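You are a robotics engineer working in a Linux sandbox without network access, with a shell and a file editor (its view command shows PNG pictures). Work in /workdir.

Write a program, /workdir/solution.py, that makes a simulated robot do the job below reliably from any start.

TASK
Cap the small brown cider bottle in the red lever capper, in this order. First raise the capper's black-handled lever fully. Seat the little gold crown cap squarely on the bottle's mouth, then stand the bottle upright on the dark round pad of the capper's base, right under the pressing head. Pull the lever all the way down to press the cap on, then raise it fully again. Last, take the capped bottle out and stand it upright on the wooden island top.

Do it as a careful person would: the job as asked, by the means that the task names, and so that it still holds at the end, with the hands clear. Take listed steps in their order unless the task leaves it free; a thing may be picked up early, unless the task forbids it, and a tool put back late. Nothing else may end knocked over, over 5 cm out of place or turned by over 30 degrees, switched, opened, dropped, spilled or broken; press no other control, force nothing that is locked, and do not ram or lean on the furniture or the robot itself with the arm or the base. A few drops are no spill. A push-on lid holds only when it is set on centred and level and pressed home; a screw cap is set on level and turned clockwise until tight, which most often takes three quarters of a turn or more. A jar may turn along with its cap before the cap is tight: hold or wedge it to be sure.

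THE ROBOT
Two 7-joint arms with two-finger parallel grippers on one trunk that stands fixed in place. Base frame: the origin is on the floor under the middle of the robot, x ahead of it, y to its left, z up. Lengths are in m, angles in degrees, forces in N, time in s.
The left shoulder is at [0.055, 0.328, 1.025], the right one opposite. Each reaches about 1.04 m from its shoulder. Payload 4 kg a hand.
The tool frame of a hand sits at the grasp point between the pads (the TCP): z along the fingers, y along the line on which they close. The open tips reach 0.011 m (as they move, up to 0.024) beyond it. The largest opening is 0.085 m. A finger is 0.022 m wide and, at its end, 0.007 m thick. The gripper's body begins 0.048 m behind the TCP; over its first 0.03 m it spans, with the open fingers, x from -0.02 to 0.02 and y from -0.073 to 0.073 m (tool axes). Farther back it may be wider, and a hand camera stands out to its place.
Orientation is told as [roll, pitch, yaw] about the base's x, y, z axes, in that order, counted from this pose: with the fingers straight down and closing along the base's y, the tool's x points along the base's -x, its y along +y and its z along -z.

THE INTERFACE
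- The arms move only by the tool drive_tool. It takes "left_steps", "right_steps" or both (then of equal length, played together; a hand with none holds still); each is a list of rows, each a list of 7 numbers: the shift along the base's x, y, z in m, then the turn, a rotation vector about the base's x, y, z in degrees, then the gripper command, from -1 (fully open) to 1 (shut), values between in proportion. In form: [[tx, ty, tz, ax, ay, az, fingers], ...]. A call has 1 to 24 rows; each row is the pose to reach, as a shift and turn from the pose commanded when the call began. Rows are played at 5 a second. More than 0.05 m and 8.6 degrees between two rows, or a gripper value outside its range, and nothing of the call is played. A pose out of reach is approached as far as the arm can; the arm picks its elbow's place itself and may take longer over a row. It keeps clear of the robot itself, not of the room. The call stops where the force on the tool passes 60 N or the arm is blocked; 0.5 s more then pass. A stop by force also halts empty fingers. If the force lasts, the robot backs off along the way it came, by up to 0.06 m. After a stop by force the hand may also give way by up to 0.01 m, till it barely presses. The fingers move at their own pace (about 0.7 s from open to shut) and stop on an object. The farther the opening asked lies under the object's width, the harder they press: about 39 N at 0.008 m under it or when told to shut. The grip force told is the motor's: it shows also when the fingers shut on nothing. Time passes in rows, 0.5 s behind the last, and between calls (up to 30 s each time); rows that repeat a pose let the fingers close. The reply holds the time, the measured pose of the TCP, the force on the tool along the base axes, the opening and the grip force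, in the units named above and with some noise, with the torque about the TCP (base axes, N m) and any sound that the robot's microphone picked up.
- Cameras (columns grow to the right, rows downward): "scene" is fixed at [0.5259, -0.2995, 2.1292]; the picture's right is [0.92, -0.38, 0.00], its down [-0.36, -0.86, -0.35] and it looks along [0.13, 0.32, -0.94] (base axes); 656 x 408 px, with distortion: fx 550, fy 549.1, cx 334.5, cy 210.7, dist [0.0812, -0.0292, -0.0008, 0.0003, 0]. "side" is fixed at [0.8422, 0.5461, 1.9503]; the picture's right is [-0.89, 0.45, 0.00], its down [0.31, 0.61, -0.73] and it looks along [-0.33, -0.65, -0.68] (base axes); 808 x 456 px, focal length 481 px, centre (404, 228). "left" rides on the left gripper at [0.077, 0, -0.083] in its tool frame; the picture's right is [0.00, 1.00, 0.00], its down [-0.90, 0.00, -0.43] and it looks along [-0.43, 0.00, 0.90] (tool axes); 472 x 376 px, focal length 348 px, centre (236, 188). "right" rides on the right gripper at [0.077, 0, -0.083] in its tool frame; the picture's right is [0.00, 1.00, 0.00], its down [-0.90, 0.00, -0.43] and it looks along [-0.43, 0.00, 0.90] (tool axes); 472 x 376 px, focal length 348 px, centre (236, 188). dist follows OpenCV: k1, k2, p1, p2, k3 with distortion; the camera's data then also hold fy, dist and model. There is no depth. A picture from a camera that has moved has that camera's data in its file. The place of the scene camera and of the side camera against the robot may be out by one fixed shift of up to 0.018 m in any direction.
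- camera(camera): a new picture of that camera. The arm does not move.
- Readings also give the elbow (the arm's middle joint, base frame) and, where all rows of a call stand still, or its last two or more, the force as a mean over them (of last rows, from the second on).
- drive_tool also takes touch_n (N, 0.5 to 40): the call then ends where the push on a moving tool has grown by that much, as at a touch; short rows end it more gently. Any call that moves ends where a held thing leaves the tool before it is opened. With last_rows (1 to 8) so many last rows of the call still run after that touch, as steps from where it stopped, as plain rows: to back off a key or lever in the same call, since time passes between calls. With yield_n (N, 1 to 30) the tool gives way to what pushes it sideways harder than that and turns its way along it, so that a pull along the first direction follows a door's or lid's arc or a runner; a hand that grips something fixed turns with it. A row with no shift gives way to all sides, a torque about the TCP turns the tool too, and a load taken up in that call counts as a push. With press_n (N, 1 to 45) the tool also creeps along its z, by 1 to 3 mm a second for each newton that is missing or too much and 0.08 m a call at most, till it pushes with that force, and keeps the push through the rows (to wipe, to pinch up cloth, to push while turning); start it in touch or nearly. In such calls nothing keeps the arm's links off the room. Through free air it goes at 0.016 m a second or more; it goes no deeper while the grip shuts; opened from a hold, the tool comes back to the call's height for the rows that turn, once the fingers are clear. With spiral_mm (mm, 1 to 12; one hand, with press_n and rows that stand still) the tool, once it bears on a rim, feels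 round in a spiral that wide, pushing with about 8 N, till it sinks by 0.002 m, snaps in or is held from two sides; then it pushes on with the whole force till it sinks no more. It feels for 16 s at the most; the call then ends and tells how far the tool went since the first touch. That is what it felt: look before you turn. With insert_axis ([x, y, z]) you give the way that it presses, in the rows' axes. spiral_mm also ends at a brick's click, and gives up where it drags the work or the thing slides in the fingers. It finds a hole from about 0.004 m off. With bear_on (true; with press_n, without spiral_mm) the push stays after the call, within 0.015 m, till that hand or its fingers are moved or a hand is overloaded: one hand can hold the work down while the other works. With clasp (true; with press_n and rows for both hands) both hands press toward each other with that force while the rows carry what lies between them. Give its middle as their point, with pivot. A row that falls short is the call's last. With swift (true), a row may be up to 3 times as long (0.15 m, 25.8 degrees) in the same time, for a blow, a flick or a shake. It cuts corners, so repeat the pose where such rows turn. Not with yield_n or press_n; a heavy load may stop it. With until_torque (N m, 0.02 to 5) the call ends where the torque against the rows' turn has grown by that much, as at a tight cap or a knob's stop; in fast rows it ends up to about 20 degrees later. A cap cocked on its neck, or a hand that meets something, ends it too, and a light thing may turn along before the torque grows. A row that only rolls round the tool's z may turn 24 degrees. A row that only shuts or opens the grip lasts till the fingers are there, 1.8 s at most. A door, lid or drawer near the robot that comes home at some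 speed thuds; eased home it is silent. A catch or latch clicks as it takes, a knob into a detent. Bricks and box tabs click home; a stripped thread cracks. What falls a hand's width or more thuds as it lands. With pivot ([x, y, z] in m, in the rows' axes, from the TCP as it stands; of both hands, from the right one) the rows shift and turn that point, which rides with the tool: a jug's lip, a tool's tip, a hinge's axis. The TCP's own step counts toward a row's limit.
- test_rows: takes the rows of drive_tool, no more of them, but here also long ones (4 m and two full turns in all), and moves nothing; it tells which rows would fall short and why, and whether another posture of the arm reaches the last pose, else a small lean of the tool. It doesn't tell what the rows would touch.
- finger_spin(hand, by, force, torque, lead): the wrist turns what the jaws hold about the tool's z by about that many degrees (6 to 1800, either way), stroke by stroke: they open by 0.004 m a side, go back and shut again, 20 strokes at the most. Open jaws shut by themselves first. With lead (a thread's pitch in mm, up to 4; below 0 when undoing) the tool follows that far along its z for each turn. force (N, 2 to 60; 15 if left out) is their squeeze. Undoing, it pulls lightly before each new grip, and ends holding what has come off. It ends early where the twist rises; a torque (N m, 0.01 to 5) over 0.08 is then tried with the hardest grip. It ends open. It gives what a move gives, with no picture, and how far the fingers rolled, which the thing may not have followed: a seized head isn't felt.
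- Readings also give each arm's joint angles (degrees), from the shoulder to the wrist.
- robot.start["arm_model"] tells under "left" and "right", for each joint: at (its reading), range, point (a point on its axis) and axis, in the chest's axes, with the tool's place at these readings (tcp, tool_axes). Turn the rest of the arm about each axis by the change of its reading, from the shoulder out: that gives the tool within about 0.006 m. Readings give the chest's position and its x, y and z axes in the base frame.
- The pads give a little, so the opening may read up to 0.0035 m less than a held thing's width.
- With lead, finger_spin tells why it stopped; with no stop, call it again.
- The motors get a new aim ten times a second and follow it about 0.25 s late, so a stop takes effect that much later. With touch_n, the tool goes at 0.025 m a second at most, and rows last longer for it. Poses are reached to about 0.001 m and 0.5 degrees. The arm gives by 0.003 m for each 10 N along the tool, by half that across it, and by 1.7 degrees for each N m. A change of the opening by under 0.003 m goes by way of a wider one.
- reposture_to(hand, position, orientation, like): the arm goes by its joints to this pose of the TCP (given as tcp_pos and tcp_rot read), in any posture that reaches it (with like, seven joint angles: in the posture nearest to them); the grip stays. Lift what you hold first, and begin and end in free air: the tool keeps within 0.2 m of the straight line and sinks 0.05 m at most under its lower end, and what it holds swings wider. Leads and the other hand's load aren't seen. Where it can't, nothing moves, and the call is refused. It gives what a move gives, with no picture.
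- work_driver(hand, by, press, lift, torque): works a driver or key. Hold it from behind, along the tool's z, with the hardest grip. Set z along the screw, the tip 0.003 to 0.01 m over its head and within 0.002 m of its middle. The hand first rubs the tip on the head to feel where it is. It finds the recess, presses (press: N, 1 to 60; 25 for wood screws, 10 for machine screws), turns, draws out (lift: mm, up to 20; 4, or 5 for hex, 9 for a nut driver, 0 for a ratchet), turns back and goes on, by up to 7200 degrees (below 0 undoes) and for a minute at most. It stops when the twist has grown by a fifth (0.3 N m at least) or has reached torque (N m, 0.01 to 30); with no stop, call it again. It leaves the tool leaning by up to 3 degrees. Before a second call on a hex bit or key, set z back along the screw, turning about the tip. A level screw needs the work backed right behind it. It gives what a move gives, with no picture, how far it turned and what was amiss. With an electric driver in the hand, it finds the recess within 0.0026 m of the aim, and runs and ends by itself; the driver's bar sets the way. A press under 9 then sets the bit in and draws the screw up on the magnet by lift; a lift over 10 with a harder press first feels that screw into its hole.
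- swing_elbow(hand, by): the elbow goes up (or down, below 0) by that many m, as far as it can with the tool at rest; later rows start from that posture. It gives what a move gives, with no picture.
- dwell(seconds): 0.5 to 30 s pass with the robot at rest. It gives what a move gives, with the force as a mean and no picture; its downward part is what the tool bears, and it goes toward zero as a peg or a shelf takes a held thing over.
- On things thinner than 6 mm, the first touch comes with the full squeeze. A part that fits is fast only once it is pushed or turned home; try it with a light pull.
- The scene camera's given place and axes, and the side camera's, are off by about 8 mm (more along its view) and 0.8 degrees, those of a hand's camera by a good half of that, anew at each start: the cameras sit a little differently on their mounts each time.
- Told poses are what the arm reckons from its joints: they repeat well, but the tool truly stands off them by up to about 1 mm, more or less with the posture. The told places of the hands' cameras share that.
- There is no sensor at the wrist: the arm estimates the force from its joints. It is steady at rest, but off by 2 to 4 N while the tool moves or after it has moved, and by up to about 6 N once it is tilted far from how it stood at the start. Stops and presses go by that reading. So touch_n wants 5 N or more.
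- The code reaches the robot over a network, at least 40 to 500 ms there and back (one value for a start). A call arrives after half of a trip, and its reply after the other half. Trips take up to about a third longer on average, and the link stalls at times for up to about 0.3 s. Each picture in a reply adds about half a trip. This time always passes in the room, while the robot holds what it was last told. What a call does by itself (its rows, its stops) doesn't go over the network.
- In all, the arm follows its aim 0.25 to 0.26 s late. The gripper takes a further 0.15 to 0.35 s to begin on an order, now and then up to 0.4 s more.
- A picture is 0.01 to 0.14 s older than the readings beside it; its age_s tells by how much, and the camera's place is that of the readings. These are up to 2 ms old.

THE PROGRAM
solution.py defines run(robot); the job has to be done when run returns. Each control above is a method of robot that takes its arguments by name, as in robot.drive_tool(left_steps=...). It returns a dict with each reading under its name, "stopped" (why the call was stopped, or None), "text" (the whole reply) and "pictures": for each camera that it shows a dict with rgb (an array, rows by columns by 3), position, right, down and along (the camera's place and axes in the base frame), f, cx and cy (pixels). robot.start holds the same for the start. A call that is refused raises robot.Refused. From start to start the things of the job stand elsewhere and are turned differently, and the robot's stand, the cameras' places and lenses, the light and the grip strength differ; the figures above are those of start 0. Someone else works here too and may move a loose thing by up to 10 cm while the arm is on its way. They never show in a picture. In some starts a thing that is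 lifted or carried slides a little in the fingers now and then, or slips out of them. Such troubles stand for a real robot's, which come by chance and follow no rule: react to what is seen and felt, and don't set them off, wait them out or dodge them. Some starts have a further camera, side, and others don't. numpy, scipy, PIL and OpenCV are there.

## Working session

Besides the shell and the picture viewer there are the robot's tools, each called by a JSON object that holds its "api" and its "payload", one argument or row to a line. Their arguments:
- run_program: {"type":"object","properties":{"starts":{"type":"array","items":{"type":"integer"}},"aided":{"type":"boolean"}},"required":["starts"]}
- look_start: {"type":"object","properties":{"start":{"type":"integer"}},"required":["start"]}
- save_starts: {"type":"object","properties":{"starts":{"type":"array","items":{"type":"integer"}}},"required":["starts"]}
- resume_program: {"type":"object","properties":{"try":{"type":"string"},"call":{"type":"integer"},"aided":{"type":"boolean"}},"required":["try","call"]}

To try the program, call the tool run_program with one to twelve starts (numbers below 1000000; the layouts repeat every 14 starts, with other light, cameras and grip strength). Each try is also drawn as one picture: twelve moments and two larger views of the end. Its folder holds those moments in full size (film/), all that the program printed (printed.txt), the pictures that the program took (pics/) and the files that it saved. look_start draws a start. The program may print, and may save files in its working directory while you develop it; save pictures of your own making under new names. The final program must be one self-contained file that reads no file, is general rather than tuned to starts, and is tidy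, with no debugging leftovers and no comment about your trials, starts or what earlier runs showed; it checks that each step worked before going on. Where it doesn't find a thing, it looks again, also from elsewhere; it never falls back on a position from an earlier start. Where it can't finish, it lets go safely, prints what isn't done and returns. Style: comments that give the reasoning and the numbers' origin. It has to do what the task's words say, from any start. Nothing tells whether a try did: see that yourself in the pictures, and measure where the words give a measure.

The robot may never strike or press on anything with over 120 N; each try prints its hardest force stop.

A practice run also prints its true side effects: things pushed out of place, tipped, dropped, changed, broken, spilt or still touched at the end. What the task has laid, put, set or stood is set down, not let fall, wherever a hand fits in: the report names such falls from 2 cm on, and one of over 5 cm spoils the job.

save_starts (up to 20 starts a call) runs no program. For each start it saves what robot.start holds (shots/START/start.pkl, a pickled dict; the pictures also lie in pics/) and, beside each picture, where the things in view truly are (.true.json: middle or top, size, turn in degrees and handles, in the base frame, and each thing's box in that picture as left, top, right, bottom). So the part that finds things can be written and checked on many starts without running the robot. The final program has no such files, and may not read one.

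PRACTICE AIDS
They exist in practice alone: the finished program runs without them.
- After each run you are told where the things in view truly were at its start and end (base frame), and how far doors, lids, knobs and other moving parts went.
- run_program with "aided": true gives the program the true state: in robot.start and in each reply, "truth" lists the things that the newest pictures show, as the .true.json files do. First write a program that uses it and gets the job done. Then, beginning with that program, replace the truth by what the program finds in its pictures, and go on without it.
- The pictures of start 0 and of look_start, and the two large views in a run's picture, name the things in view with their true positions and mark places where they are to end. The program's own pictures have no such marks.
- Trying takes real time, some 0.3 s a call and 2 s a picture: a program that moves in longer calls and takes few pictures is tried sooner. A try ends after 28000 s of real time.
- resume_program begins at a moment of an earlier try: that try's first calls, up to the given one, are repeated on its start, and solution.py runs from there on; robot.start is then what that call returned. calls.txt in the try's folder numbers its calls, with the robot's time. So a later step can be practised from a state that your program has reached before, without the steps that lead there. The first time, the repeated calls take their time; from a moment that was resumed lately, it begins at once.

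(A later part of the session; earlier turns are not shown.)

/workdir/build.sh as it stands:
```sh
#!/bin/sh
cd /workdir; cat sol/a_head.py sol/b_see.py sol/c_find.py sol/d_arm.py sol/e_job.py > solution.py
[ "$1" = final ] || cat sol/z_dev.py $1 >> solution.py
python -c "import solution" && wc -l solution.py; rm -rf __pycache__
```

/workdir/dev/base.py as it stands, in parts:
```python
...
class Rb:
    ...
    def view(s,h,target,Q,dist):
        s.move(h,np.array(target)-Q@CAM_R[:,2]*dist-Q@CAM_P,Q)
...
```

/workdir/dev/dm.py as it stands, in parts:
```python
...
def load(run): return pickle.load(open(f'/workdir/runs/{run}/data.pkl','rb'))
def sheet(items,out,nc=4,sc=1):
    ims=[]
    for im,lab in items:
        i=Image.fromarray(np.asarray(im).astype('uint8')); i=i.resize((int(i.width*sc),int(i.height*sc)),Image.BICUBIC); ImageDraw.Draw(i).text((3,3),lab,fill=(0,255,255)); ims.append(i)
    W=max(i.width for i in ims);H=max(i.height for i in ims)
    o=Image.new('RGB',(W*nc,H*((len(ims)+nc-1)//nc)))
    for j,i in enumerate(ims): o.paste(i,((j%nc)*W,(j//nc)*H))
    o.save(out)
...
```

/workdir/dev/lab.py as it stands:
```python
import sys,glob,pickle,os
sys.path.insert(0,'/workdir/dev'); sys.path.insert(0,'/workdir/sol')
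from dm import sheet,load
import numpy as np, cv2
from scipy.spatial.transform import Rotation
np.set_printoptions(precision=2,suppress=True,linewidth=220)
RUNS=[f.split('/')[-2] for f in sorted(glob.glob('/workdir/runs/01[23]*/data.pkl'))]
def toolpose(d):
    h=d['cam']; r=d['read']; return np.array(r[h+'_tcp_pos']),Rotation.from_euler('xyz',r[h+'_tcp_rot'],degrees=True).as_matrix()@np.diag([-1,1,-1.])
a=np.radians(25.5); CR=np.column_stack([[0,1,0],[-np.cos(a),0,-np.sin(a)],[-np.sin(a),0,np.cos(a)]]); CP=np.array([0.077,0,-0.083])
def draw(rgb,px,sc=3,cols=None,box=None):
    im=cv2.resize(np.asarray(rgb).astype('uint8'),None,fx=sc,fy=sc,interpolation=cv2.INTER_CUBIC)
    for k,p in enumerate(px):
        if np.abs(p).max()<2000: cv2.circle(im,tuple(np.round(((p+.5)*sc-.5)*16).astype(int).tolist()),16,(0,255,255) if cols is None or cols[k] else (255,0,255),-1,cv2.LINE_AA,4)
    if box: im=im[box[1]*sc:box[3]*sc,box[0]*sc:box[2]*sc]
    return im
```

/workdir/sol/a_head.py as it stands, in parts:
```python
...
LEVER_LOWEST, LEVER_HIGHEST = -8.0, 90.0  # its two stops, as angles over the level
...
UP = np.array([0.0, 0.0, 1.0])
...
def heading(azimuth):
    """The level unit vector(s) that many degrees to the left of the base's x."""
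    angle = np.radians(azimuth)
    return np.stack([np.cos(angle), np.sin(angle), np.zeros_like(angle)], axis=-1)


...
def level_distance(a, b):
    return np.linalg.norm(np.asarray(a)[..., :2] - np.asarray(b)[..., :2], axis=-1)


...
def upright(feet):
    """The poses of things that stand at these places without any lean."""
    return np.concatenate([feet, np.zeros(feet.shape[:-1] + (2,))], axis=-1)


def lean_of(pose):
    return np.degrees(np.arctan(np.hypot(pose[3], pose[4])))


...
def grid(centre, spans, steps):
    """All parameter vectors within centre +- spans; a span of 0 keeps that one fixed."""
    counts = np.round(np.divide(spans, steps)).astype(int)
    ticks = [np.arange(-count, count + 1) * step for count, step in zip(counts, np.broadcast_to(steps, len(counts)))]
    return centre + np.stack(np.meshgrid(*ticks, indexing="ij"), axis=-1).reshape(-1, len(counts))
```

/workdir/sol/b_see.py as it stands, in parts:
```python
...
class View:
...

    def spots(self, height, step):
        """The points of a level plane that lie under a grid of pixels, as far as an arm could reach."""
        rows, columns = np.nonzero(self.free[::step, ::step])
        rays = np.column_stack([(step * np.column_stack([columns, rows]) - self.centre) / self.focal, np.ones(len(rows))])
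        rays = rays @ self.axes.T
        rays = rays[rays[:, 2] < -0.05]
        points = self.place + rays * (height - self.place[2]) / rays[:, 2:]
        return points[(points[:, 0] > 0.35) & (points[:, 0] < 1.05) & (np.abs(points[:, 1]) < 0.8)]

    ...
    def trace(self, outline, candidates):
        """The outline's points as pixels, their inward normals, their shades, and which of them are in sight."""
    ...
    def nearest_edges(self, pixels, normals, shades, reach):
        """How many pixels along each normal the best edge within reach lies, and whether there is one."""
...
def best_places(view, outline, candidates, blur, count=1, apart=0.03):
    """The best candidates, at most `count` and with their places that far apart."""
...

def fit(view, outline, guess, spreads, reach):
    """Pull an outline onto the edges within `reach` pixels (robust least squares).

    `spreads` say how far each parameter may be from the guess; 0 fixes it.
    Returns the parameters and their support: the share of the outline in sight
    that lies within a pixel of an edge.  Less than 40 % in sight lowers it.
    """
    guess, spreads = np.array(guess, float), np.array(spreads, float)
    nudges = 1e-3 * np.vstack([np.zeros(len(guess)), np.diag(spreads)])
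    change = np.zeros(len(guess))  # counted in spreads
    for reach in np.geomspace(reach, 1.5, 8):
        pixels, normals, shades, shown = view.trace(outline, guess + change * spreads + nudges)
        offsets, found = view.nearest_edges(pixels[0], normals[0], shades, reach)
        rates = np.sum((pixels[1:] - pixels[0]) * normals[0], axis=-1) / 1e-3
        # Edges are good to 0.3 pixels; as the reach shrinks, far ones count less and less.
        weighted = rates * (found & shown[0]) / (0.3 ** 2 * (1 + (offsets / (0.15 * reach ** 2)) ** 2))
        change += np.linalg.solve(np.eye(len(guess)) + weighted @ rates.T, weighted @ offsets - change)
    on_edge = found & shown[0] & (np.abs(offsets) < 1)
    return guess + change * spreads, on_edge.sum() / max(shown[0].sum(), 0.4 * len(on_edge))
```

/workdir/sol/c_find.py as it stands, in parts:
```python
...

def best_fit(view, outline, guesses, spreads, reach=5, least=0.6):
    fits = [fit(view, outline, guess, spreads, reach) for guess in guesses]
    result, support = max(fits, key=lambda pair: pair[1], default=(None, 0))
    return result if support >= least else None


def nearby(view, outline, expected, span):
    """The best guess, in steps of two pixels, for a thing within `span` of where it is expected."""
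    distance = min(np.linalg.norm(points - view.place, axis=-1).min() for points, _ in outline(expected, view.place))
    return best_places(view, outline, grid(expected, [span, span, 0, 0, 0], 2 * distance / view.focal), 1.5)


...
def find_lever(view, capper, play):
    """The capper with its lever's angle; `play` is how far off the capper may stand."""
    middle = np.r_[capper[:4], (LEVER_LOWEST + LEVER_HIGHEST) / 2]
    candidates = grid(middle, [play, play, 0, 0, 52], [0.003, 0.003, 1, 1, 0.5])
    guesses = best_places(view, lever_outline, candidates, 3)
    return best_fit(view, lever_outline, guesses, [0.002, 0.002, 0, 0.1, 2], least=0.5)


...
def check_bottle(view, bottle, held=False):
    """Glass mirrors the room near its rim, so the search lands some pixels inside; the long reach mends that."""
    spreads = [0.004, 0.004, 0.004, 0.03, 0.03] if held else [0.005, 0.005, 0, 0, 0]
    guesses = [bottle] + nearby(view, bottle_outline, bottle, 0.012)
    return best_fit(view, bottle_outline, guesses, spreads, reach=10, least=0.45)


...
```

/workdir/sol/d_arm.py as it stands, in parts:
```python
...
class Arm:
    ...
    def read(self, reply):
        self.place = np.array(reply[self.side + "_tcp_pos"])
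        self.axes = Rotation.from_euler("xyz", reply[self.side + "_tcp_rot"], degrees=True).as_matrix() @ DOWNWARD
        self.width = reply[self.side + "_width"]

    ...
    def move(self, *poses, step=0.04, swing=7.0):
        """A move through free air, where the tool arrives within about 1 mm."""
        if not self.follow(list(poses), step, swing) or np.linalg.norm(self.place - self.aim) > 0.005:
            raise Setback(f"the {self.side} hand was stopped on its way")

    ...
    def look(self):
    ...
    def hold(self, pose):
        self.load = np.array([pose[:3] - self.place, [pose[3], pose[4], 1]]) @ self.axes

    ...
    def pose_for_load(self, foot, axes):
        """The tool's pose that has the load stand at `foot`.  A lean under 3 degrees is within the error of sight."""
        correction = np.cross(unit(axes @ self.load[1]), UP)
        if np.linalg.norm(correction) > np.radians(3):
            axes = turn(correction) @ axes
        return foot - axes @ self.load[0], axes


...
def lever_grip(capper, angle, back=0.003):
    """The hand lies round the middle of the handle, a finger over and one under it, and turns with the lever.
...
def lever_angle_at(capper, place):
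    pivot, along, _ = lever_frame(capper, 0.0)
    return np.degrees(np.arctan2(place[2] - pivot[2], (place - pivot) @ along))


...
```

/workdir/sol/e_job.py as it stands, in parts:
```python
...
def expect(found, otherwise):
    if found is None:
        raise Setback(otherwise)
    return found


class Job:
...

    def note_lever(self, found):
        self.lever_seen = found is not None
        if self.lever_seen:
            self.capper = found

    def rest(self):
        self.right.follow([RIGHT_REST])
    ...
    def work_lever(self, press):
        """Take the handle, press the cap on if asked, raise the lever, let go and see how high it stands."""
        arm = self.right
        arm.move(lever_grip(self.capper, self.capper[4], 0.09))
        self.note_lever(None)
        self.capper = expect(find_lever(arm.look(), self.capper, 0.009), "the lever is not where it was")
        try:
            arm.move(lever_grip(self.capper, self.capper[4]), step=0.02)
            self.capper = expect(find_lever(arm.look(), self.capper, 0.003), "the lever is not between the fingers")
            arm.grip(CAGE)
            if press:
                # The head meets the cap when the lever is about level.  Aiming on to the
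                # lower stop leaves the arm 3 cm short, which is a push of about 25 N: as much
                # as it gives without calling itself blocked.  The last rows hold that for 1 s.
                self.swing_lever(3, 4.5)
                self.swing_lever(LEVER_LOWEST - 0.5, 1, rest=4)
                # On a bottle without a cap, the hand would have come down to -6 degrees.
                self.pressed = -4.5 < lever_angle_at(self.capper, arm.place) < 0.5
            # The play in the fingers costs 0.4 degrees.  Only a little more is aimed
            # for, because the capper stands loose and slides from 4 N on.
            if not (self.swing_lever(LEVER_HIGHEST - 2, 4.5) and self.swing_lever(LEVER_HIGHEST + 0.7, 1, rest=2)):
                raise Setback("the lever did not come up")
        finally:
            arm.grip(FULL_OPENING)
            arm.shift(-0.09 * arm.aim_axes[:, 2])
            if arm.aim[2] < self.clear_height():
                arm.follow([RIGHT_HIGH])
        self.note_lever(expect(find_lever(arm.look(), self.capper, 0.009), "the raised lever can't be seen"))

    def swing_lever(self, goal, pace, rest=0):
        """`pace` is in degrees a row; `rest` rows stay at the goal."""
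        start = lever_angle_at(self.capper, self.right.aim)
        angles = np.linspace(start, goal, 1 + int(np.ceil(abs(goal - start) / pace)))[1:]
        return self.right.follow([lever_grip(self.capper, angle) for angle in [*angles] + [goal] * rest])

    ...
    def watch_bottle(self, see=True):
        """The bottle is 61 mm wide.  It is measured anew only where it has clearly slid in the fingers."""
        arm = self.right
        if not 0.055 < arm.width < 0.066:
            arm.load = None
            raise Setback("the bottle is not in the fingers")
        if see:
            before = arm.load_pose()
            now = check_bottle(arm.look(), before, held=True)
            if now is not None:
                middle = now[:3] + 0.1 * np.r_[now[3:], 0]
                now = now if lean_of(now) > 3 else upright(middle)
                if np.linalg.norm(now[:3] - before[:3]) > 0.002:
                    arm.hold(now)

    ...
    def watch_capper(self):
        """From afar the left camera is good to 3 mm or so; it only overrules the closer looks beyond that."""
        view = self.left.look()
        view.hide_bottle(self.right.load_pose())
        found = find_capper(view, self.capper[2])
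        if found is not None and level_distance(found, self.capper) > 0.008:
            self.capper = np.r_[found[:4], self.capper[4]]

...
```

```bash
cd /workdir && cat dev/dm.py; cat dev/p0.py
```

```text
import sys,pickle,numpy as np
from PIL import Image, ImageDraw
def load(run): return pickle.load(open(f'/workdir/runs/{run}/data.pkl','rb'))
def sheet(items,out,nc=4,sc=1):
    ims=[]
    for im,lab in items:
        i=Image.fromarray(np.asarray(im).astype('uint8')); i=i.resize((int(i.width*sc),int(i.height*sc)),Image.BICUBIC); ImageDraw.Draw(i).text((3,3),lab,fill=(0,255,255)); ims.append(i)
    W=max(i.width for i in ims);H=max(i.height for i in ims)
    o=Image.new('RGB',(W*nc,H*((len(ims)+nc-1)//nc)))
    for j,i in enumerate(ims): o.paste(i,((j%nc)*W,(j//nc)*H))
    o.save(out)
if __name__=='__main__':
    D=load(sys.argv[1]); a,b=int(sys.argv[2]),int(sys.argv[3])
    sheet([(d['pic']['rgb'],f"{k} {d['cam']} {d['tag']}") for k,d in enumerate(D)][a:b],'/tmp/s.png')
    print(len(D))
from lab import *
import time
exec(open('/workdir/sol/a_head.py').read()+open('/workdir/sol/b_see.py').read())
if os.path.exists('/workdir/sol/c_find.py'): exec(open('/workdir/sol/c_find.py').read())
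g,M=pickle.load(open('/workdir/dev/g2.pkl','rb'))
def mk(d,m):
    p,Q=toolpose(d); v=View(d['pic'],p+Q@(CP+m[:3]),Q@CR@turn(m[3:])); w=d['read'][d['cam']+'_width']/2; tip=0.011+0.013*(1-(w/.0425)**2)
    for s in (-1,1):
        v.hide(p+np.array([(x,s*y,z) for x in(-.012,.012) for y,z in((w-.001,tip+.001),(w+.009,tip+.001),(w+.03,tip-.04),(w-.001,tip-.06),(w+.06,tip-.06))])@Q.T)
    return v
def truth(d):
    T=d['truth']; piv=np.array(T['bottle capper lever']['pivot'])
    return dict(capper=np.r_[piv+[0,0.085,-0.3],0,2-T['bottle capper lever']['now']],bottle=np.r_[np.array(T['small cider bottle']['centre'])-UP*.12,0,0],cap=np.r_[np.array(T['crown cap']['centre'])-UP*.003,0,0])
def over(v,outline,x,sc=1,box=None): return draw(v.rgb,v.trace(outline,x)[0],sc,box=box)
LAST={}
def NOTE(n,s,r): LAST[n]=(s,r); LAST['s']=s; LAST['r']=r
```

```bash
cd /workdir && cat > dev/q0.py <<'EOF'
"""Offline harness on data.pkl of the complete program."""
import sys,pickle,glob,os,numpy as np,cv2
from PIL import Image, ImageDraw
sys.path.insert(0,'/workdir/dev')
from dm import load,sheet
exec(''.join(open('/workdir/sol/'+f).read() for f in ('a_head.py','b_see.py','c_find.py','d_arm.py','e_job.py')))
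class FA(Arm):
    def __init__(s,d): s.place,s.axes,s.eye,s.eye_axes,s.width,s.d=d['place'],d['axes'],d['eye'],d['eye_axes'],d['width'],d
    def picture(s): return s.d['pic']
def mk(d): return FA(d).look()
def tru(d,n):
    T=d['truth']
    if n=='capper':
        l=T['bottle capper lever']; y=T['bottle capper']['yaw']%360-180
        return np.r_[np.array(l['pivot'])+0.085*heading(y+90.)-0.3*UP,y,2-l['now']]
    t=T['crown cap' if n=='cap' else 'small cider bottle']; c=np.array(t['centre'])
    if n=='cap': return np.r_[c-0.003*UP,0,0]
    return np.r_[c-0.12*UP,0,0]
def over(v,outline,x,sc=1):
    px,nm,sh,shown=v.trace(outline,x); off,found=v.nearest_edges(px,nm,sh,1.5)
    im=Image.fromarray(v.rgb.astype('uint8')).resize((int(v.rgb.shape[1]*sc),int(v.rgb.shape[0]*sc)),Image.BICUBIC); dr=ImageDraw.Draw(im)
    for p,s,o,f in zip(px,shown,off,found):
        p=(p+.5)*sc; dr.ellipse([p[0]-1.5,p[1]-1.5,p[0]+1.5,p[1]+1.5],fill=(0,0,255) if not s else (0,255,0) if f and abs(o)<1 else (255,0,255))
    return np.array(im)
OUT=dict(plate=plate_outline,lever=lever_outline,bottle=bottle_outline,mouth=mouth_outline,cap=cap_outline,front_edge=front_edge_outline)
def show(items,nc=3,sc=1,out='/tmp/s.png'):
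    ims=[]
    for run,k in items:
        d=load(run)[k]; v=mk(d); im=v.rgb
        ims+= [(over(v,OUT[n],r,sc),f'{run} {k} {d["tag"]} {n} {s:.2f}') for n,s,r,t,l in d['fits'] if r is not None and n in OUT] or [(cv2.resize(v.rgb,None,fx=sc,fy=sc),f'{run} {k} {d["tag"]}')]
    sheet(ims,out,nc)
if __name__=='__main__':
    show([(sys.argv[1],int(k)) for k in sys.argv[2:]])
EOF
python dev/q0.py 014_start154 4 20 21 22 25 28 32
```

```text
(no output)
```

View /tmp/s.png

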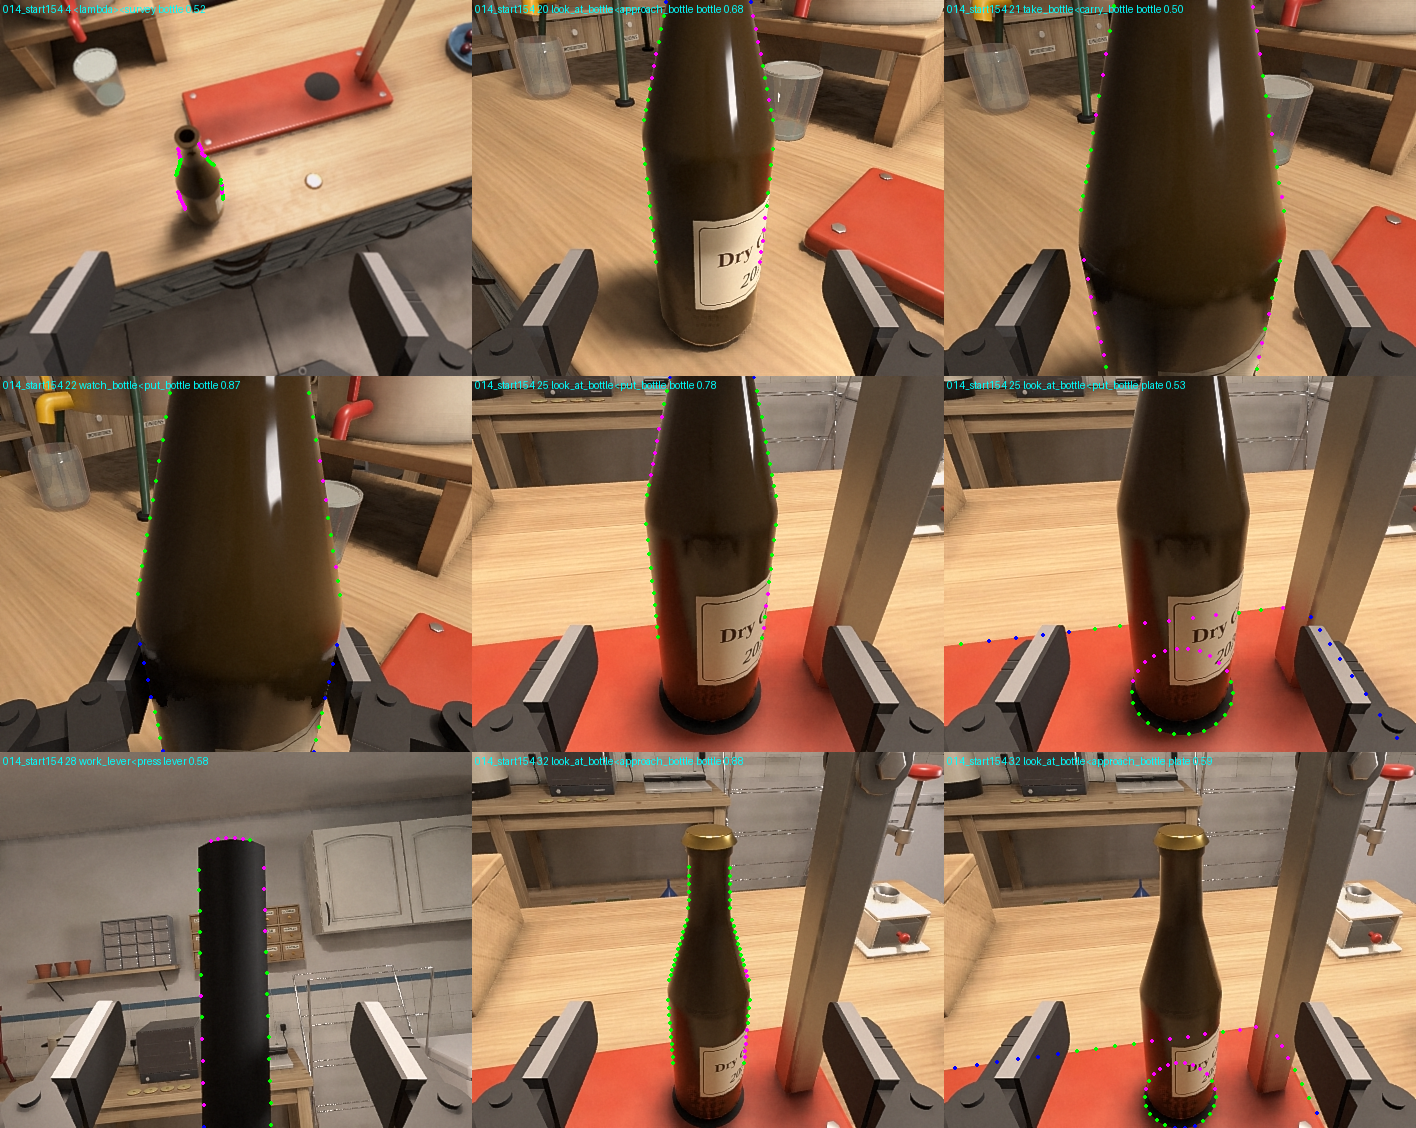

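```bash
cd /workdir && python - <<'EOF'
import re
def sub(f,a,b,n=1):
    s=open(f).read(); assert s.count(a)>=1,(f,a); 
    if n==1: assert s.count(a)==1,(f,a,s.count(a))
    open(f,'w').write(s.replace(a,b))
B,C,D,E,Z=['sol/'+x for x in('b_see.py','c_find.py','d_arm.py','e_job.py','z_dev.py')]
sub(B,'def fit(view, outline, guess, spreads, reach):','def fit(view, outline, guess, spreads, reach, slack):')
sub(B,'''    Returns the parameters and their support: the share of the outline in sight
    that lies within a pixel of an edge.  Less than 40 % in sight lowers it.
''','''    Returns the parameters and their support: the share of the outline in sight
    that lies on an edge, to a pixel or to the `slack` (m) that its shape may be
    off by.  Less than 40 % in sight lowers the support.
''')
sub(B,'''    on_edge = found & shown[0] & (np.abs(offsets) < 1)
    return guess + change * spreads, on_edge.sum() / max(shown[0].sum(), 0.4 * len(on_edge))
''','''    result = guess + change * spreads
    tolerance = max(1, slack / view.pixel_size(outline, result))
    pixels, normals, shades, shown = view.trace(outline, result)
    offsets, found = view.nearest_edges(pixels, normals, shades, tolerance + 0.5)
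    on_edge = found & shown & (np.abs(offsets) < tolerance)
    return result, on_edge.sum() / max(shown.sum(), 0.4 * len(shown))
''')
sub(B,'''    def spots(self, height, step):''','''    def pixel_size(self, outline, pose):
        """The width that a pixel covers at the outline's nearest point."""
        return min(np.linalg.norm(points - self.place, axis=-1).min() for points, _ in outline(pose, self.place)) / self.focal

    def spots(self, height, step):''')
sub(C,'''def best_fit(view, outline, guesses, spreads, reach=5, least=0.6):
    fits = [fit(view, outline, guess, spreads, reach) for guess in guesses]''','''def best_fit(view, outline, guesses, spreads, reach=5, least=0.6, slack=0.0):
    fits = [fit(view, outline, guess, spreads, reach, slack) for guess in guesses]''')
sub(C,'''    distance = min(np.linalg.norm(points - view.place, axis=-1).min() for points, _ in outline(expected, view.place))
    return best_places(view, outline, grid(expected, [span, span, 0, 0, 0], 2 * distance / view.focal), 1.5)''','''    return best_places(view, outline, grid(expected, [span, span, 0, 0, 0], 2 * view.pixel_size(outline, expected)), 1.5)''')
sub(C,'[0.002, 0.002, 0, 0.1, 2], least=0.5)','[0.002, 0.002, 0, 0.1, 2], least=0.5, slack=0.0006)')
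sub(C,'spreads, reach=10, least=0.45)','spreads, reach=10, least=0.5, slack=0.0006)')
sub(Z,'''def best_fit(view, outline, guesses, spreads, reach=5, least=0.6):
    fits = [fit(view, outline, g, spreads, reach) for g in guesses]''','''def best_fit(view, outline, guesses, spreads, reach=5, least=0.6, slack=0.0):
    fits = [fit(view, outline, g, spreads, reach, slack) for g in guesses]''')
sub(D,'A lean under 3 degrees is within','A lean under 5 degrees is within')
sub(D,'> np.radians(3):','> np.radians(5):')
sub(E,'''    def note_lever(self, found):
        self.lever_seen = found is not None
        if self.lever_seen:
            self.capper = found
''','''    def note_lever(self, found):
        """The lever shows the capper's place only to 3 mm, so it overrules the plate only beyond that."""
        self.lever_seen = found is not None
        if self.lever_seen:
            self.capper = found if level_distance(found, self.capper) > 0.004 else np.r_[self.capper[:4], found[4]]
''')
sub(E,'''        self.capper = expect(find_lever(arm.look(), self.capper, 0.009), "the lever is not where it was")
        try:
            arm.move(lever_grip(self.capper, self.capper[4]), step=0.02)
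            self.capper = expect(find_lever(arm.look(), self.capper, 0.003), "the lever is not between the fingers")
''','''        lever = expect(find_lever(arm.look(), self.capper, 0.009), "the lever is not where it was")
        try:
            arm.move(lever_grip(lever, lever[4]), step=0.02)
            lever = expect(find_lever(arm.look(), lever, 0.003), "the lever is not between the fingers")
''')
sub(E,'self.swing_lever(3, 4.5)','self.swing_lever(lever, 3, 4.5)')
sub(E,'self.swing_lever(LEVER_LOWEST - 0.5, 1, rest=4)','self.swing_lever(lever, LEVER_LOWEST - 0.5, 1, rest=4)')
sub(E,'lever_angle_at(self.capper, arm.place)','lever_angle_at(lever, arm.place)')
sub(E,'if not (self.swing_lever(LEVER_HIGHEST - 2, 4.5) and self.swing_lever(LEVER_HIGHEST + 0.7, 1, rest=2)):','if not (self.swing_lever(lever, LEVER_HIGHEST - 2, 4.5) and self.swing_lever(lever, LEVER_HIGHEST + 0.7, 1, rest=2)):')
sub(E,'self.note_lever(expect(find_lever(arm.look(), self.capper, 0.009), "the raised lever can\'t be seen"))','self.note_lever(expect(find_lever(arm.look(), lever, 0.009), "the raised lever can\'t be seen"))')
sub(E,'''    def swing_lever(self, goal, pace, rest=0):''','''    def swing_lever(self, lever, goal, pace, rest=0):''')
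sub(E,'start = lever_angle_at(self.capper, self.right.aim)','start = lever_angle_at(lever, self.right.aim)')
sub(E,'[lever_grip(self.capper, angle) for angle in [*angles]','[lever_grip(lever, angle) for angle in [*angles]')
sub(E,'''                middle = now[:3] + 0.1 * np.r_[now[3:], 0]
                now = now if lean_of(now) > 3 else upright(middle)
                if np.linalg.norm(now[:3] - before[:3]) > 0.002:
                    arm.hold(now)''','''                # The camera sees only its shoulder, 0.14 m up, which is good to 1 mm; the lean is good to 3 degrees.
                if lean_of(now) < 5:
                    now = upright(now[:3] + 0.14 * np.r_[now[3:], 0])
                if np.linalg.norm(now[:3] - before[:3]) > 0.003:
                    arm.hold(now)''')
sub(E,'''From afar the left camera is good to 3 mm or so; it only overrules the closer looks beyond that.''','''From afar the left camera is good to 3 mm or so; it only overrules the closer looks beyond that.''')
sub(E,'level_distance(found, self.capper) > 0.008','level_distance(found, self.capper) > 0.005')
EOF
./build.sh
cat > dev/sm.py <<'EOF'
"""Summary of logs: python dev/sm.py 015"""
import sys,glob,re,ast,collections,numpy as np
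S=collections.defaultdict(list)
for f in sorted(sum((glob.glob(f'/workdir/runs/{p}*/log.txt') for p in sys.argv[1:]),[])):
    run=f.split('/')[-2]; tag=''
    for l in open(f):
        m=re.match(r'#(\d+) PIC (\d+) (\w+) (\S*)',l)
        if m: tag=m[4].replace('<lambda>','L'); pic=m[2]; continue
        if 'STOP' in l: print(run,l.strip())
        if 'sound' in l or 'heard' in l: print(run,l[:45],l[l.rindex(']')+1:].strip()[:100])
        m=re.match(r'\s+fit (\w+) ([\d.]+)( REJECTED)?(.*)',l)
        if m:
            e=re.search(r'ERR (\[.*?\])',l); e=np.array(ast.literal_eval(e[1])) if e else np.zeros(3)
            if m[3]: print(run,'pic',pic,tag,l.strip()[:120])
            else: S[tag,m[1]].append((float(m[2]),np.hypot(*e[:2]),run[4:],pic))
for k,v in S.items():
    s=np.array([x[0] for x in v]); e=np.array([x[1] for x in v])
    print(f'{k[0]:34s}{k[1]:11s} n{len(v):3d} sup min {s.min():.2f} ({v[s.argmin()][2]}:{v[s.argmin()][3]}) med {np.median(s):.2f}  err med {np.median(e):.1f} max {e.max():.1f} ({v[e.argmax()][2]}:{v[e.argmax()][3]})')
EOF
```

```text
1262 solution.py
```

{"api": "run_program", "payload": {
  "starts": [200,201,202,203,204,205,206,207,208,209,210,211],
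  "aided": true
}}

```text
start 200: the program ran to its end; ended at 213 s after 138 calls; force stops 0; side effects: none; picture: runs/015_start200/film.png
truly, at the start (base frame, m): bottle capper lever middle [0.73, -0.085, 1.13], turned to 10.0 degrees (shut -88.0, open 10.0); crown cap middle [0.621, -0.078, 0.863], turned -90.0 degrees; small cider bottle mouth top [0.585, 0.186, 1.1], turned 32.0 degrees; small cider bottle middle [0.585, 0.186, 0.98], turned 32.0 degrees; bottle capper bottle stand top [0.73, -0.162, 0.88], turned -180.0 degrees; bottling island top [0.6, 0.0, 0.86], turned 90.0 degrees
truly, at the end (base frame, m): bottle capper lever middle [0.73, -0.24, 1.325], turned to -88.0 degrees (shut -88.0, open 10.0); crown cap middle [0.605, 0.259, 1.103], turned -74.0 degrees; small cider bottle mouth top [0.605, 0.259, 1.1], turned 34.0 degrees; small cider bottle middle [0.605, 0.259, 0.98], turned 34.0 degrees; bottle capper bottle stand top [0.73, -0.162, 0.88], turned -180.0 degrees; bottling island top [0.6, 0.0, 0.86], turned 90.0 degrees
truly, parts that move: bottle capper lever turns from -88 (shut) to 10 (open) degrees: 10 at the start, -88 to 10 on the way, -88 at the end; cider vat tap turns from 0 (shut) to 60 (open) degrees: 0 at the start, 0 to 0 on the way, 0 at the end; bottling island middle top drawer slides from 0 (shut) to 190 (open) mm: 0 at the start, 0 to 0 on the way, 0 at the end; cider vat lid turns from 0 (shut) to 100 (open) degrees: -0 at the start, -0 to -0 on the way, -0 at the end; bottling island right top drawer slides from 0 (shut) to 190 (open) mm: -0 at the start, -0 to -0 on the way, -0 at the end; honey extractor honey gate turns from 0 (shut) to 70 (open) degrees: 0 at the start, 0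 to 0 on the way, 0 at the end

start 201: the program ran to its end; ended at 212 s after 159 calls; force stops 0; side effects: none; picture: runs/015_start201/film.png
truly, at the start (base frame, m): bottle capper lever middle [0.818, -0.083, 1.13], turned to 10.0 degrees (shut -88.0, open 10.0); crown cap middle [0.577, -0.102, 0.863], turned -66.0 degrees; small cider bottle mouth top [0.589, 0.131, 1.1], turned -63.0 degrees; small cider bottle middle [0.589, 0.131, 0.98], turned -63.0 degrees; bottle capper bottle stand top [0.818, -0.16, 0.88], turned -180.0 degrees; bottling island top [0.6, -0.05, 0.86], turned 90.0 degrees
truly, at the end (base frame, m): bottle capper lever middle [0.818, -0.238, 1.325], turned to -88.0 degrees (shut -88.0, open 10.0); crown cap middle [0.607, 0.109, 1.103], turned -55.0 degrees; small cider bottle mouth top [0.607, 0.11, 1.1], turned -66.0 degrees; small cider bottle middle [0.607, 0.11, 0.98], turned -66.0 degrees; bottle capper bottle stand top [0.818, -0.16, 0.88], turned -180.0 degrees; bottling island top [0.6, -0.05, 0.86], turned 90.0 degrees
truly, parts that move: bottle capper lever turns from -88 (shut) to 10 (open) degrees: 10 at the start, -88 to 10 on the way, -88 at the end; cider vat tap turns from 0 (shut) to 60 (open) degrees: 0 at the start, 0 to 0 on the way, 0 at the end; bottling island middle top drawer slides from 0 (shut) to 190 (open) mm: 0 at the start, 0 to 0 on the way, 0 at the end; cider vat lid turns from 0 (shut) to 100 (open) degrees: -0 at the start, -0 to -0 on the way, -0 at the end; bottling island right top drawer slides from 0 (shut) to 190 (open) mm: -0 at the start, -0 to -0 on the way, -0 at the end; bottling island middle middle drawer slides from 0 (shut) to 190 (open) mm: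 0 at the start, 0 to 0 on the way, 0 at the end; cherry stoner stone drawer slides from 0 (shut) to 75 (open) mm: 0 at the start, 0 to 0 on the way, 0 at the end; cherry stoner plunger slides from 0 (shut) to 62 (open) mm: -0 at the start, -0 to -0 on the way, -0 at the end
Looking again: the bottle's mouth is not where it was.
Looking again: the bottle's mouth is not where it was.

start 202: the program ran to its end; ended at 197 s after 127 calls; force stops 0; side effects: none; picture: runs/015_start202/film.png
truly, at the start (base frame, m): bottle capper lever middle [0.73, -0.024, 1.13], turned to 10.0 degrees (shut -88.0, open 10.0); crown cap middle [0.605, 0.065, 0.863], turned 73.0 degrees; small cider bottle mouth top [0.65, 0.266, 1.1], turned 15.0 degrees; small cider bottle middle [0.65, 0.266, 0.98], turned 15.0 degrees; bottle capper bottle stand top [0.73, -0.101, 0.88], turned -180.0 degrees; bottling island top [0.6, 0.05, 0.86], turned 90.0 degrees
truly, at the end (base frame, m): bottle capper lever middle [0.73, -0.179, 1.325], turned to -88.0 degrees (shut -88.0, open 10.0); crown cap middle [0.607, 0.265, 1.103], turned 89.0 degrees; small cider bottle mouth top [0.607, 0.266, 1.1], turned 17.0 degrees; small cider bottle middle [0.607, 0.266, 0.98], turned 17.0 degrees; bottle capper bottle stand top [0.73, -0.101, 0.88], turned -180.0 degrees; bottling island top [0.6, 0.05, 0.86], turned 90.0 degrees
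truly, parts that move: bottle capper lever turns from -88 (shut) to 10 (open) degrees: 10 at the start, -88 to 10 on the way, -88 at the end; cider vat tap turns from 0 (shut) to 60 (open) degrees: 0 at the start, 0 to 0 on the way, 0 at the end; bottling island middle top drawer slides from 0 (shut) to 190 (open) mm: 0 at the start, 0 to 0 on the way, 0 at the end; cider vat lid turns from 0 (shut) to 100 (open) degrees: -0 at the start, -0 to -0 on the way, -0 at the end; bottling island middle middle drawer slides from 0 (shut) to 190 (open) mm: 0 at the start, 0 to 0 on the way, 0 at the end; bottling island right top drawer slides from 0 (shut) to 190 (open) mm: -0 at the start, -0 to -0 on the way, -0 at the end

start 203: the program ran to its end; ended at 221 s after 127 calls; force stops 0; side effects: none; picture: runs/015_start203/film.png
truly, at the start (base frame, m): bottle capper lever middle [0.862, 0.017, 1.13], turned to 10.0 degrees (shut -88.0, open 10.0); crown cap middle [0.644, 0.012, 0.863], turned 21.0 degrees; small cider bottle mouth top [0.645, 0.265, 1.1], turned -114.0 degrees; small cider bottle middle [0.645, 0.265, 0.98], turned -114.0 degrees; bottle capper bottle stand top [0.862, -0.06, 0.88], turned -180.0 degrees; bottling island top [0.65, 0.05, 0.86], turned 90.0 degrees
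truly, at the end (base frame, m): bottle capper lever middle [0.862, -0.138, 1.325], turned to -88.0 degrees (shut -88.0, open 10.0); crown cap middle [0.653, 0.263, 1.103], turned 27.0 degrees; small cider bottle mouth top [0.653, 0.263, 1.1], turned -120.0 degrees; small cider bottle middle [0.653, 0.263, 0.98], turned -120.0 degrees; bottle capper bottle stand top [0.862, -0.06, 0.88], turned -180.0 degrees; bottling island top [0.65, 0.05, 0.86], turned 90.0 degrees
truly, parts that move: bottle capper lever turns from -88 (shut) to 10 (open) degrees: 10 at the start, -88 to 10 on the way, -88 at the end; cider vat tap turns from 0 (shut) to 60 (open) degrees: 0 at the start, 0 to 0 on the way, 0 at the end; bottling island middle top drawer slides from 0 (shut) to 190 (open) mm: 0 at the start, 0 to 0 on the way, 0 at the end; cider vat lid turns from 0 (shut) to 100 (open) degrees: -0 at the start, -0 to -0 on the way, -0 at the end; bottling island right top drawer slides from 0 (shut) to 190 (open) mm: -0 at the start, -0 to -0 on the way, -0 at the end; cherry stoner stone drawer slides from 0 (shut) to 75 (open) mm: 0 at the start, 0 to 0 on the way, 0 at the end; cherry stoner plunger slides from 0 (shut) to 62 (open) mm: -0 at the start, -0 to -0 on the way, -0 at the end

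start 204: the program ran to its end; ended at 183 s after 129 calls; force stops 0; side effects: none; picture: runs/015_start204/film.png
truly, at the start (base frame, m): bottle capper lever middle [0.767, -0.033, 1.13], turned to 10.0 degrees (shut -88.0, open 10.0); crown cap middle [0.564, -0.035, 0.863], turned -65.0 degrees; small cider bottle mouth top [0.596, 0.182, 1.1], turned -47.0 degrees; small cider bottle middle [0.596, 0.182, 0.98], turned -47.0 degrees; bottle capper bottle stand top [0.767, -0.11, 0.88], turned -180.0 degrees; bottling island top [0.6, 0.0, 0.86], turned 90.0 degrees
truly, at the end (base frame, m): bottle capper lever middle [0.767, -0.188, 1.325], turned to -88.0 degrees (shut -88.0, open 10.0); crown cap middle [0.606, 0.205, 1.103], turned -49.0 degrees; small cider bottle mouth top [0.606, 0.205, 1.1], turned -46.0 degrees; small cider bottle middle [0.606, 0.205, 0.98], turned -46.0 degrees; bottle capper bottle stand top [0.767, -0.11, 0.88], turned -180.0 degrees; bottling island top [0.6, 0.0, 0.86], turned 90.0 degrees
truly, parts that move: bottle capper lever turns from -88 (shut) to 10 (open) degrees: 10 at the start, -88 to 10 on the way, -88 at the end; cider vat tap turns from 0 (shut) to 60 (open) degrees: 0 at the start, 0 to 0 on the way, 0 at the end; bottling island middle top drawer slides from 0 (shut) to 190 (open) mm: 0 at the start, 0 to 0 on the way, 0 at the end; cider vat lid turns from 0 (shut) to 100 (open) degrees: -0 at the start, -0 to -0 on the way, -0 at the end; bottling island right top drawer slides from 0 (shut) to 190 (open) mm: -0 at the start, -0 to -0 on the way, -0 at the end; bottling island middle middle drawer slides from 0 (shut) to 190 (open) mm: 0 at the start, 0 to 0 on the way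, 0 at the end

start 205: the program ran to its end; ended at 196 s after 137 calls; force stops 0; side effects: crown cap tipped; crown cap on the floor; picture: runs/015_start205/film.png
truly, at the start (base frame, m): bottle capper lever middle [0.678, -0.033, 1.13], turned to 10.0 degrees (shut -88.0, open 10.0); crown cap middle [0.552, -0.003, 0.863], turned -67.0 degrees; small cider bottle mouth top [0.595, 0.257, 1.1], turned 102.0 degrees; small cider bottle middle [0.595, 0.257, 0.98], turned 102.0 degrees; bottle capper bottle stand top [0.678, -0.11, 0.88], turned -180.0 degrees; bottling island top [0.6, 0.0, 0.86], turned 90.0 degrees; cider vat tap middle [0.812, 0.28, 1.055], turned to 0.0 degrees (shut 0.0, open 60.0)
truly, at the end (base frame, m): bottle capper lever middle [0.678, -0.188, 1.325], turned to -88.0 degrees (shut -88.0, open 10.0); crown cap middle [0.564, 0.369, 0.003], turned 36.0 degrees; small cider bottle mouth top [0.601, 0.27, 1.1], turned 101.0 degrees; small cider bottle middle [0.601, 0.27, 0.98], turned 101.0 degrees; bottle capper bottle stand top [0.678, -0.11, 0.88], turned -180.0 degrees; bottling island top [0.6, 0.0, 0.86], turned 90.0 degrees
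truly, parts that move: bottle capper lever turns from -88 (shut) to 10 (open) degrees: 10 at the start, -88 to 10 on the way, -88 at the end; cider vat tap turns from 0 (shut) to 60 (open) degrees: 0 at the start, 0 to 0 on the way, 0 at the end; bottling island middle top drawer slides from 0 (shut) to 190 (open) mm: 0 at the start, 0 to 0 on the way, 0 at the end; cider vat lid turns from 0 (shut) to 100 (open) degrees: -0 at the start, -0 to -0 on the way, -0 at the end; bottling island right top drawer slides from 0 (shut) to 190 (open) mm: -0 at the start, -0 to -0 on the way, -0 at the end; bottling island middle middle drawer slides from 0 (shut) to 190 (open) mm: 0 at the start, 0 to 0 on the way, 0 at the end; bottling island left top drawer slides from 0 (shut) to 190 (open) mm: 0 at the start, 0 to 0 on the way, 0 at the end; honey extractor honey gate turns from 0 (shut) to 70 (open) degrees: 0 at the start, 0 to 0 on the way, 0 at the end
Stopped: the cap can't be found.  Not done: seating the cap, pressing the cap on, standing the capped bottle on the island.

start 206: the program ran to its end; ended at 193 s after 129 calls; force stops 0; side effects: none; picture: runs/015_start206/film.png
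truly, at the start (base frame, m): bottle capper lever middle [0.73, -0.145, 1.13], turned to 10.0 degrees (shut -88.0, open 10.0); crown cap middle [0.63, -0.107, 0.863], turned 84.0 degrees; small cider bottle mouth top [0.631, 0.13, 1.1], turned -45.0 degrees; small cider bottle middle [0.631, 0.13, 0.98], turned -45.0 degrees; bottle capper bottle stand top [0.73, -0.222, 0.88], turned -180.0 degrees; bottling island top [0.6, -0.05, 0.86], turned 90.0 degrees; bottle capper middle [0.73, -0.152, 1.017], turned -180.0 degrees
truly, at the end (base frame, m): bottle capper lever middle [0.73, -0.3, 1.325], turned to -88.0 degrees (shut -88.0, open 10.0); crown cap middle [0.605, 0.129, 1.103], turned 99.0 degrees; small cider bottle mouth top [0.605, 0.129, 1.1], turned -40.0 degrees; small cider bottle middle [0.605, 0.129, 0.98], turned -40.0 degrees; bottle capper bottle stand top [0.73, -0.222, 0.88], turned -180.0 degrees; bottling island top [0.6, -0.05, 0.86], turned 90.0 degrees
truly, parts that move: bottle capper lever turns from -88 (shut) to 10 (open) degrees: 10 at the start, -88 to 10 on the way, -88 at the end; cider vat tap turns from 0 (shut) to 60 (open) degrees: 0 at the start, 0 to 0 on the way, 0 at the end; bottling island middle top drawer slides from 0 (shut) to 190 (open) mm: 0 at the start, 0 to 0 on the way, 0 at the end; cider vat lid turns from 0 (shut) to 100 (open) degrees: -0 at the start, -0 to -0 on the way, -0 at the end; bottling island right top drawer slides from 0 (shut) to 190 (open) mm: -0 at the start, -0 to -0 on the way, -0 at the end; bottling island middle middle drawer slides from 0 (shut) to 190 (open) mm: 0 at the start, 0 to 0 on the way, 0 at the end; cherry stoner stone drawer slides from 0 (shut) to 75 (open) mm: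 0 at the start, 0 to 0 on the way, 0 at the end

start 207: the program ran to its end; ended at 189 s after 128 calls; force stops 0; side effects: none; picture: runs/015_start207/film.png
truly, at the start (base frame, m): bottle capper lever middle [0.697, -0.033, 1.13], turned to 10.0 degrees (shut -88.0, open 10.0); crown cap middle [0.548, -0.03, 0.863], turned 145.0 degrees; small cider bottle mouth top [0.593, 0.256, 1.1], turned -102.0 degrees; small cider bottle middle [0.593, 0.256, 0.98], turned -102.0 degrees; bottle capper bottle stand top [0.697, -0.11, 0.88], turned -180.0 degrees; bottling island top [0.6, 0.0, 0.86], turned 90.0 degrees
truly, at the end (base frame, m): bottle capper lever middle [0.697, -0.188, 1.325], turned to -88.0 degrees (shut -88.0, open 10.0); crown cap middle [0.605, 0.257, 1.103], turned 166.0 degrees; small cider bottle mouth top [0.606, 0.257, 1.1], turned -103.0 degrees; small cider bottle middle [0.606, 0.257, 0.98], turned -103.0 degrees; bottle capper bottle stand top [0.697, -0.11, 0.88], turned -180.0 degrees; bottling island top [0.6, 0.0, 0.86], turned 90.0 degrees
truly, parts that move: bottle capper lever turns from -88 (shut) to 10 (open) degrees: 10 at the start, -88 to 10 on the way, -88 at the end; cider vat tap turns from 0 (shut) to 60 (open) degrees: 0 at the start, 0 to 0 on the way, 0 at the end; bottling island middle top drawer slides from 0 (shut) to 190 (open) mm: 0 at the start, 0 to 0 on the way, 0 at the end; cider vat lid turns from 0 (shut) to 100 (open) degrees: -0 at the start, -0 to -0 on the way, -0 at the end; bottling island right top drawer slides from 0 (shut) to 190 (open) mm: -0 at the start, -0 to -0 on the way, -0 at the end; bottling island left top drawer slides from 0 (shut) to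 190 (open) mm: 0 at the start, 0 to 0 on the way, 0 at the end

start 208: the program ran to its end; ended at 178 s after 129 calls; force stops 0; side effects: none; picture: runs/015_start208/film.png
truly, at the start (base frame, m): bottle capper lever middle [0.794, 0.017, 1.13], turned to 10.0 degrees (shut -88.0, open 10.0); crown cap middle [0.59, 0.053, 0.863], turned 54.0 degrees; small cider bottle mouth top [0.565, 0.261, 1.1], turned -2.0 degrees; small cider bottle middle [0.565, 0.261, 0.98], turned -2.0 degrees; bottle capper bottle stand top [0.794, -0.06, 0.88], turned -180.0 degrees; bottling island top [0.6, 0.05, 0.86], turned 90.0 degrees
truly, at the end (base frame, m): bottle capper lever middle [0.794, -0.138, 1.325], turned to -88.0 degrees (shut -88.0, open 10.0); crown cap middle [0.605, 0.262, 1.103], turned 66.0 degrees; small cider bottle mouth top [0.605, 0.262, 1.1], turned -4.0 degrees; small cider bottle middle [0.605, 0.262, 0.98], turned -4.0 degrees; bottle capper bottle stand top [0.794, -0.06, 0.88], turned -180.0 degrees; bottling island top [0.6, 0.05, 0.86], turned 90.0 degrees
truly, parts that move: bottle capper lever turns from -88 (shut) to 10 (open) degrees: 10 at the start, -88 to 10 on the way, -88 at the end; cider vat tap turns from 0 (shut) to 60 (open) degrees: 0 at the start, 0 to 0 on the way, 0 at the end; bottling island middle top drawer slides from 0 (shut) to 190 (open) mm: 0 at the start, 0 to 0 on the way, 0 at the end; cider vat lid turns from 0 (shut) to 100 (open) degrees: -0 at the start, -0 to -0 on the way, -0 at the end; bottling island right top drawer slides from 0 (shut) to 190 (open) mm: -0 at the start, -0 to -0 on the way, -0 at the end

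start 209: the program ran to its end; ended at 185 s after 128 calls; force stops 0; side effects: none; picture: runs/015_start209/film.png
truly, at the start (base frame, m): bottle capper lever middle [0.73, -0.135, 1.13], turned to 10.0 degrees (shut -88.0, open 10.0); crown cap middle [0.612, -0.103, 0.863], turned -66.0 degrees; small cider bottle mouth top [0.569, 0.135, 1.1], turned -135.0 degrees; small cider bottle middle [0.569, 0.135, 0.98], turned -135.0 degrees; bottle capper bottle stand top [0.73, -0.212, 0.88], turned -180.0 degrees; bottling island top [0.6, -0.05, 0.86], turned 90.0 degrees
truly, at the end (base frame, m): bottle capper lever middle [0.73, -0.29, 1.325], turned to -88.0 degrees (shut -88.0, open 10.0); crown cap middle [0.607, 0.135, 1.103], turned -53.0 degrees; small cider bottle mouth top [0.607, 0.135, 1.1], turned -137.0 degrees; small cider bottle middle [0.607, 0.135, 0.98], turned -137.0 degrees; bottle capper bottle stand top [0.73, -0.212, 0.88], turned -180.0 degrees; bottling island top [0.6, -0.05, 0.86], turned 90.0 degrees
truly, parts that move: bottle capper lever turns from -88 (shut) to 10 (open) degrees: 10 at the start, -88 to 10 on the way, -88 at the end; cider vat tap turns from 0 (shut) to 60 (open) degrees: 0 at the start, 0 to 0 on the way, 0 at the end; bottling island middle top drawer slides from 0 (shut) to 190 (open) mm: 0 at the start, 0 to 0 on the way, 0 at the end; cider vat lid turns from 0 (shut) to 100 (open) degrees: -0 at the start, -0 to -0 on the way, -0 at the end; bottling island right top drawer slides from 0 (shut) to 190 (open) mm: -0 at the start, -0 to -0 on the way, -0 at the end; bottling island middle middle drawer slides from 0 (shut) to 190 (open) mm: 0 at the start, 0 to 0 on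 the way, 0 at the end

start 210: the program ran to its end; ended at 295 s after 231 calls; force stops 0; side effects: none; picture: runs/015_start210/film.png
truly, at the start (base frame, m): bottle capper lever middle [0.77, -0.033, 1.13], turned to 10.0 degrees (shut -88.0, open 10.0); crown cap middle [0.599, -0.027, 0.863], turned -116.0 degrees; small cider bottle mouth top [0.606, 0.166, 1.1], turned 10.0 degrees; small cider bottle middle [0.606, 0.166, 0.98], turned 10.0 degrees; bottle capper bottle stand top [0.77, -0.11, 0.88], turned -180.0 degrees; bottling island top [0.6, 0.0, 0.86], turned 90.0 degrees
truly, at the end (base frame, m): bottle capper lever middle [0.77, -0.188, 1.325], turned to -88.0 degrees (shut -88.0, open 10.0); crown cap middle [0.605, 0.166, 1.103], turned -105.0 degrees; small cider bottle mouth top [0.606, 0.166, 1.1], turned 10.0 degrees; small cider bottle middle [0.606, 0.166, 0.98], turned 10.0 degrees; bottle capper bottle stand top [0.77, -0.11, 0.88], turned -180.0 degrees; bottling island top [0.6, 0.0, 0.86], turned 90.0 degrees
truly, parts that move: bottle capper lever turns from -88 (shut) to 10 (open) degrees: 10 at the start, -88 to 10 on the way, -88 at the end; cider vat tap turns from 0 (shut) to 60 (open) degrees: 0 at the start, 0 to 0 on the way, 0 at the end; bottling island middle top drawer slides from 0 (shut) to 190 (open) mm: 0 at the start, 0 to 0 on the way, 0 at the end; cider vat lid turns from 0 (shut) to 100 (open) degrees: -0 at the start, -0 to -0 on the way, -0 at the end; bottling island middle middle drawer slides from 0 (shut) to 190 (open) mm: 0 at the start, 0 to 0 on the way, 0 at the end
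Looking again: the lever is not where it was.
Looking again: the lever is not where it was.
Looking again: the lever is not where it was.
Looking again: the lever is not where it was.
Looking again: the lever is not where it was.
Looking again: the right hand was stopped on its way.
Looking again: the right hand was stopped on its way.
Looking again: the right hand was stopped on its way.
Looking again: the right hand was stopped on its way.
Looking again: the right hand was stopped on its way.
Stopped: the right hand was stopped on its way.  Not done: pressing the cap on, standing the capped bottle on the island.

start 211: the program ran to its end; ended at 230 s after 151 calls; force stops 0; side effects: none; picture: runs/015_start211/film.png
truly, at the start (base frame, m): bottle capper lever middle [0.765, -0.033, 1.13], turned to 10.0 degrees (shut -88.0, open 10.0); crown cap middle [0.564, -0.013, 0.863], turned 150.0 degrees; small cider bottle mouth top [0.587, 0.242, 1.1], turned 86.0 degrees; small cider bottle middle [0.587, 0.242, 0.98], turned 86.0 degrees; bottle capper bottle stand top [0.765, -0.11, 0.88], turned -180.0 degrees; bottling island top [0.6, 0.0, 0.86], turned 90.0 degrees
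truly, at the end (base frame, m): bottle capper lever middle [0.765, -0.188, 1.325], turned to -88.0 degrees (shut -88.0, open 10.0); crown cap middle [0.607, 0.243, 1.103], turned 172.0 degrees; small cider bottle mouth top [0.607, 0.243, 1.1], turned 85.0 degrees; small cider bottle middle [0.607, 0.243, 0.98], turned 85.0 degrees; bottle capper bottle stand top [0.765, -0.11, 0.88], turned -180.0 degrees; bottling island top [0.6, 0.0, 0.86], turned 90.0 degrees
truly, parts that move: bottle capper lever turns from -88 (shut) to 10 (open) degrees: 10 at the start, -88 to 10 on the way, -88 at the end; cider vat tap turns from 0 (shut) to 60 (open) degrees: 0 at the start, 0 to 0 on the way, 0 at the end; bottling island middle top drawer slides from 0 (shut) to 190 (open) mm: 0 at the start, 0 to 0 on the way, 0 at the end; cider vat lid turns from 0 (shut) to 100 (open) degrees: -0 at the start, -0 to -0 on the way, -0 at the end; bottling island right top drawer slides from 0 (shut) to 190 (open) mm: -0 at the start, -0 to -0 on the way, -0 at the end; bottling island middle middle drawer slides from 0 (shut) to 190 (open) mm: 0 at the start, 0 to 0 on the way, 0 at the end; bottling island left top drawer slides from 0 (shut) to 190 (open) mm: 0 at the start, 0 to 0 on the way, 0 at the end
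Looking again: the cap is not between the fingers.
```

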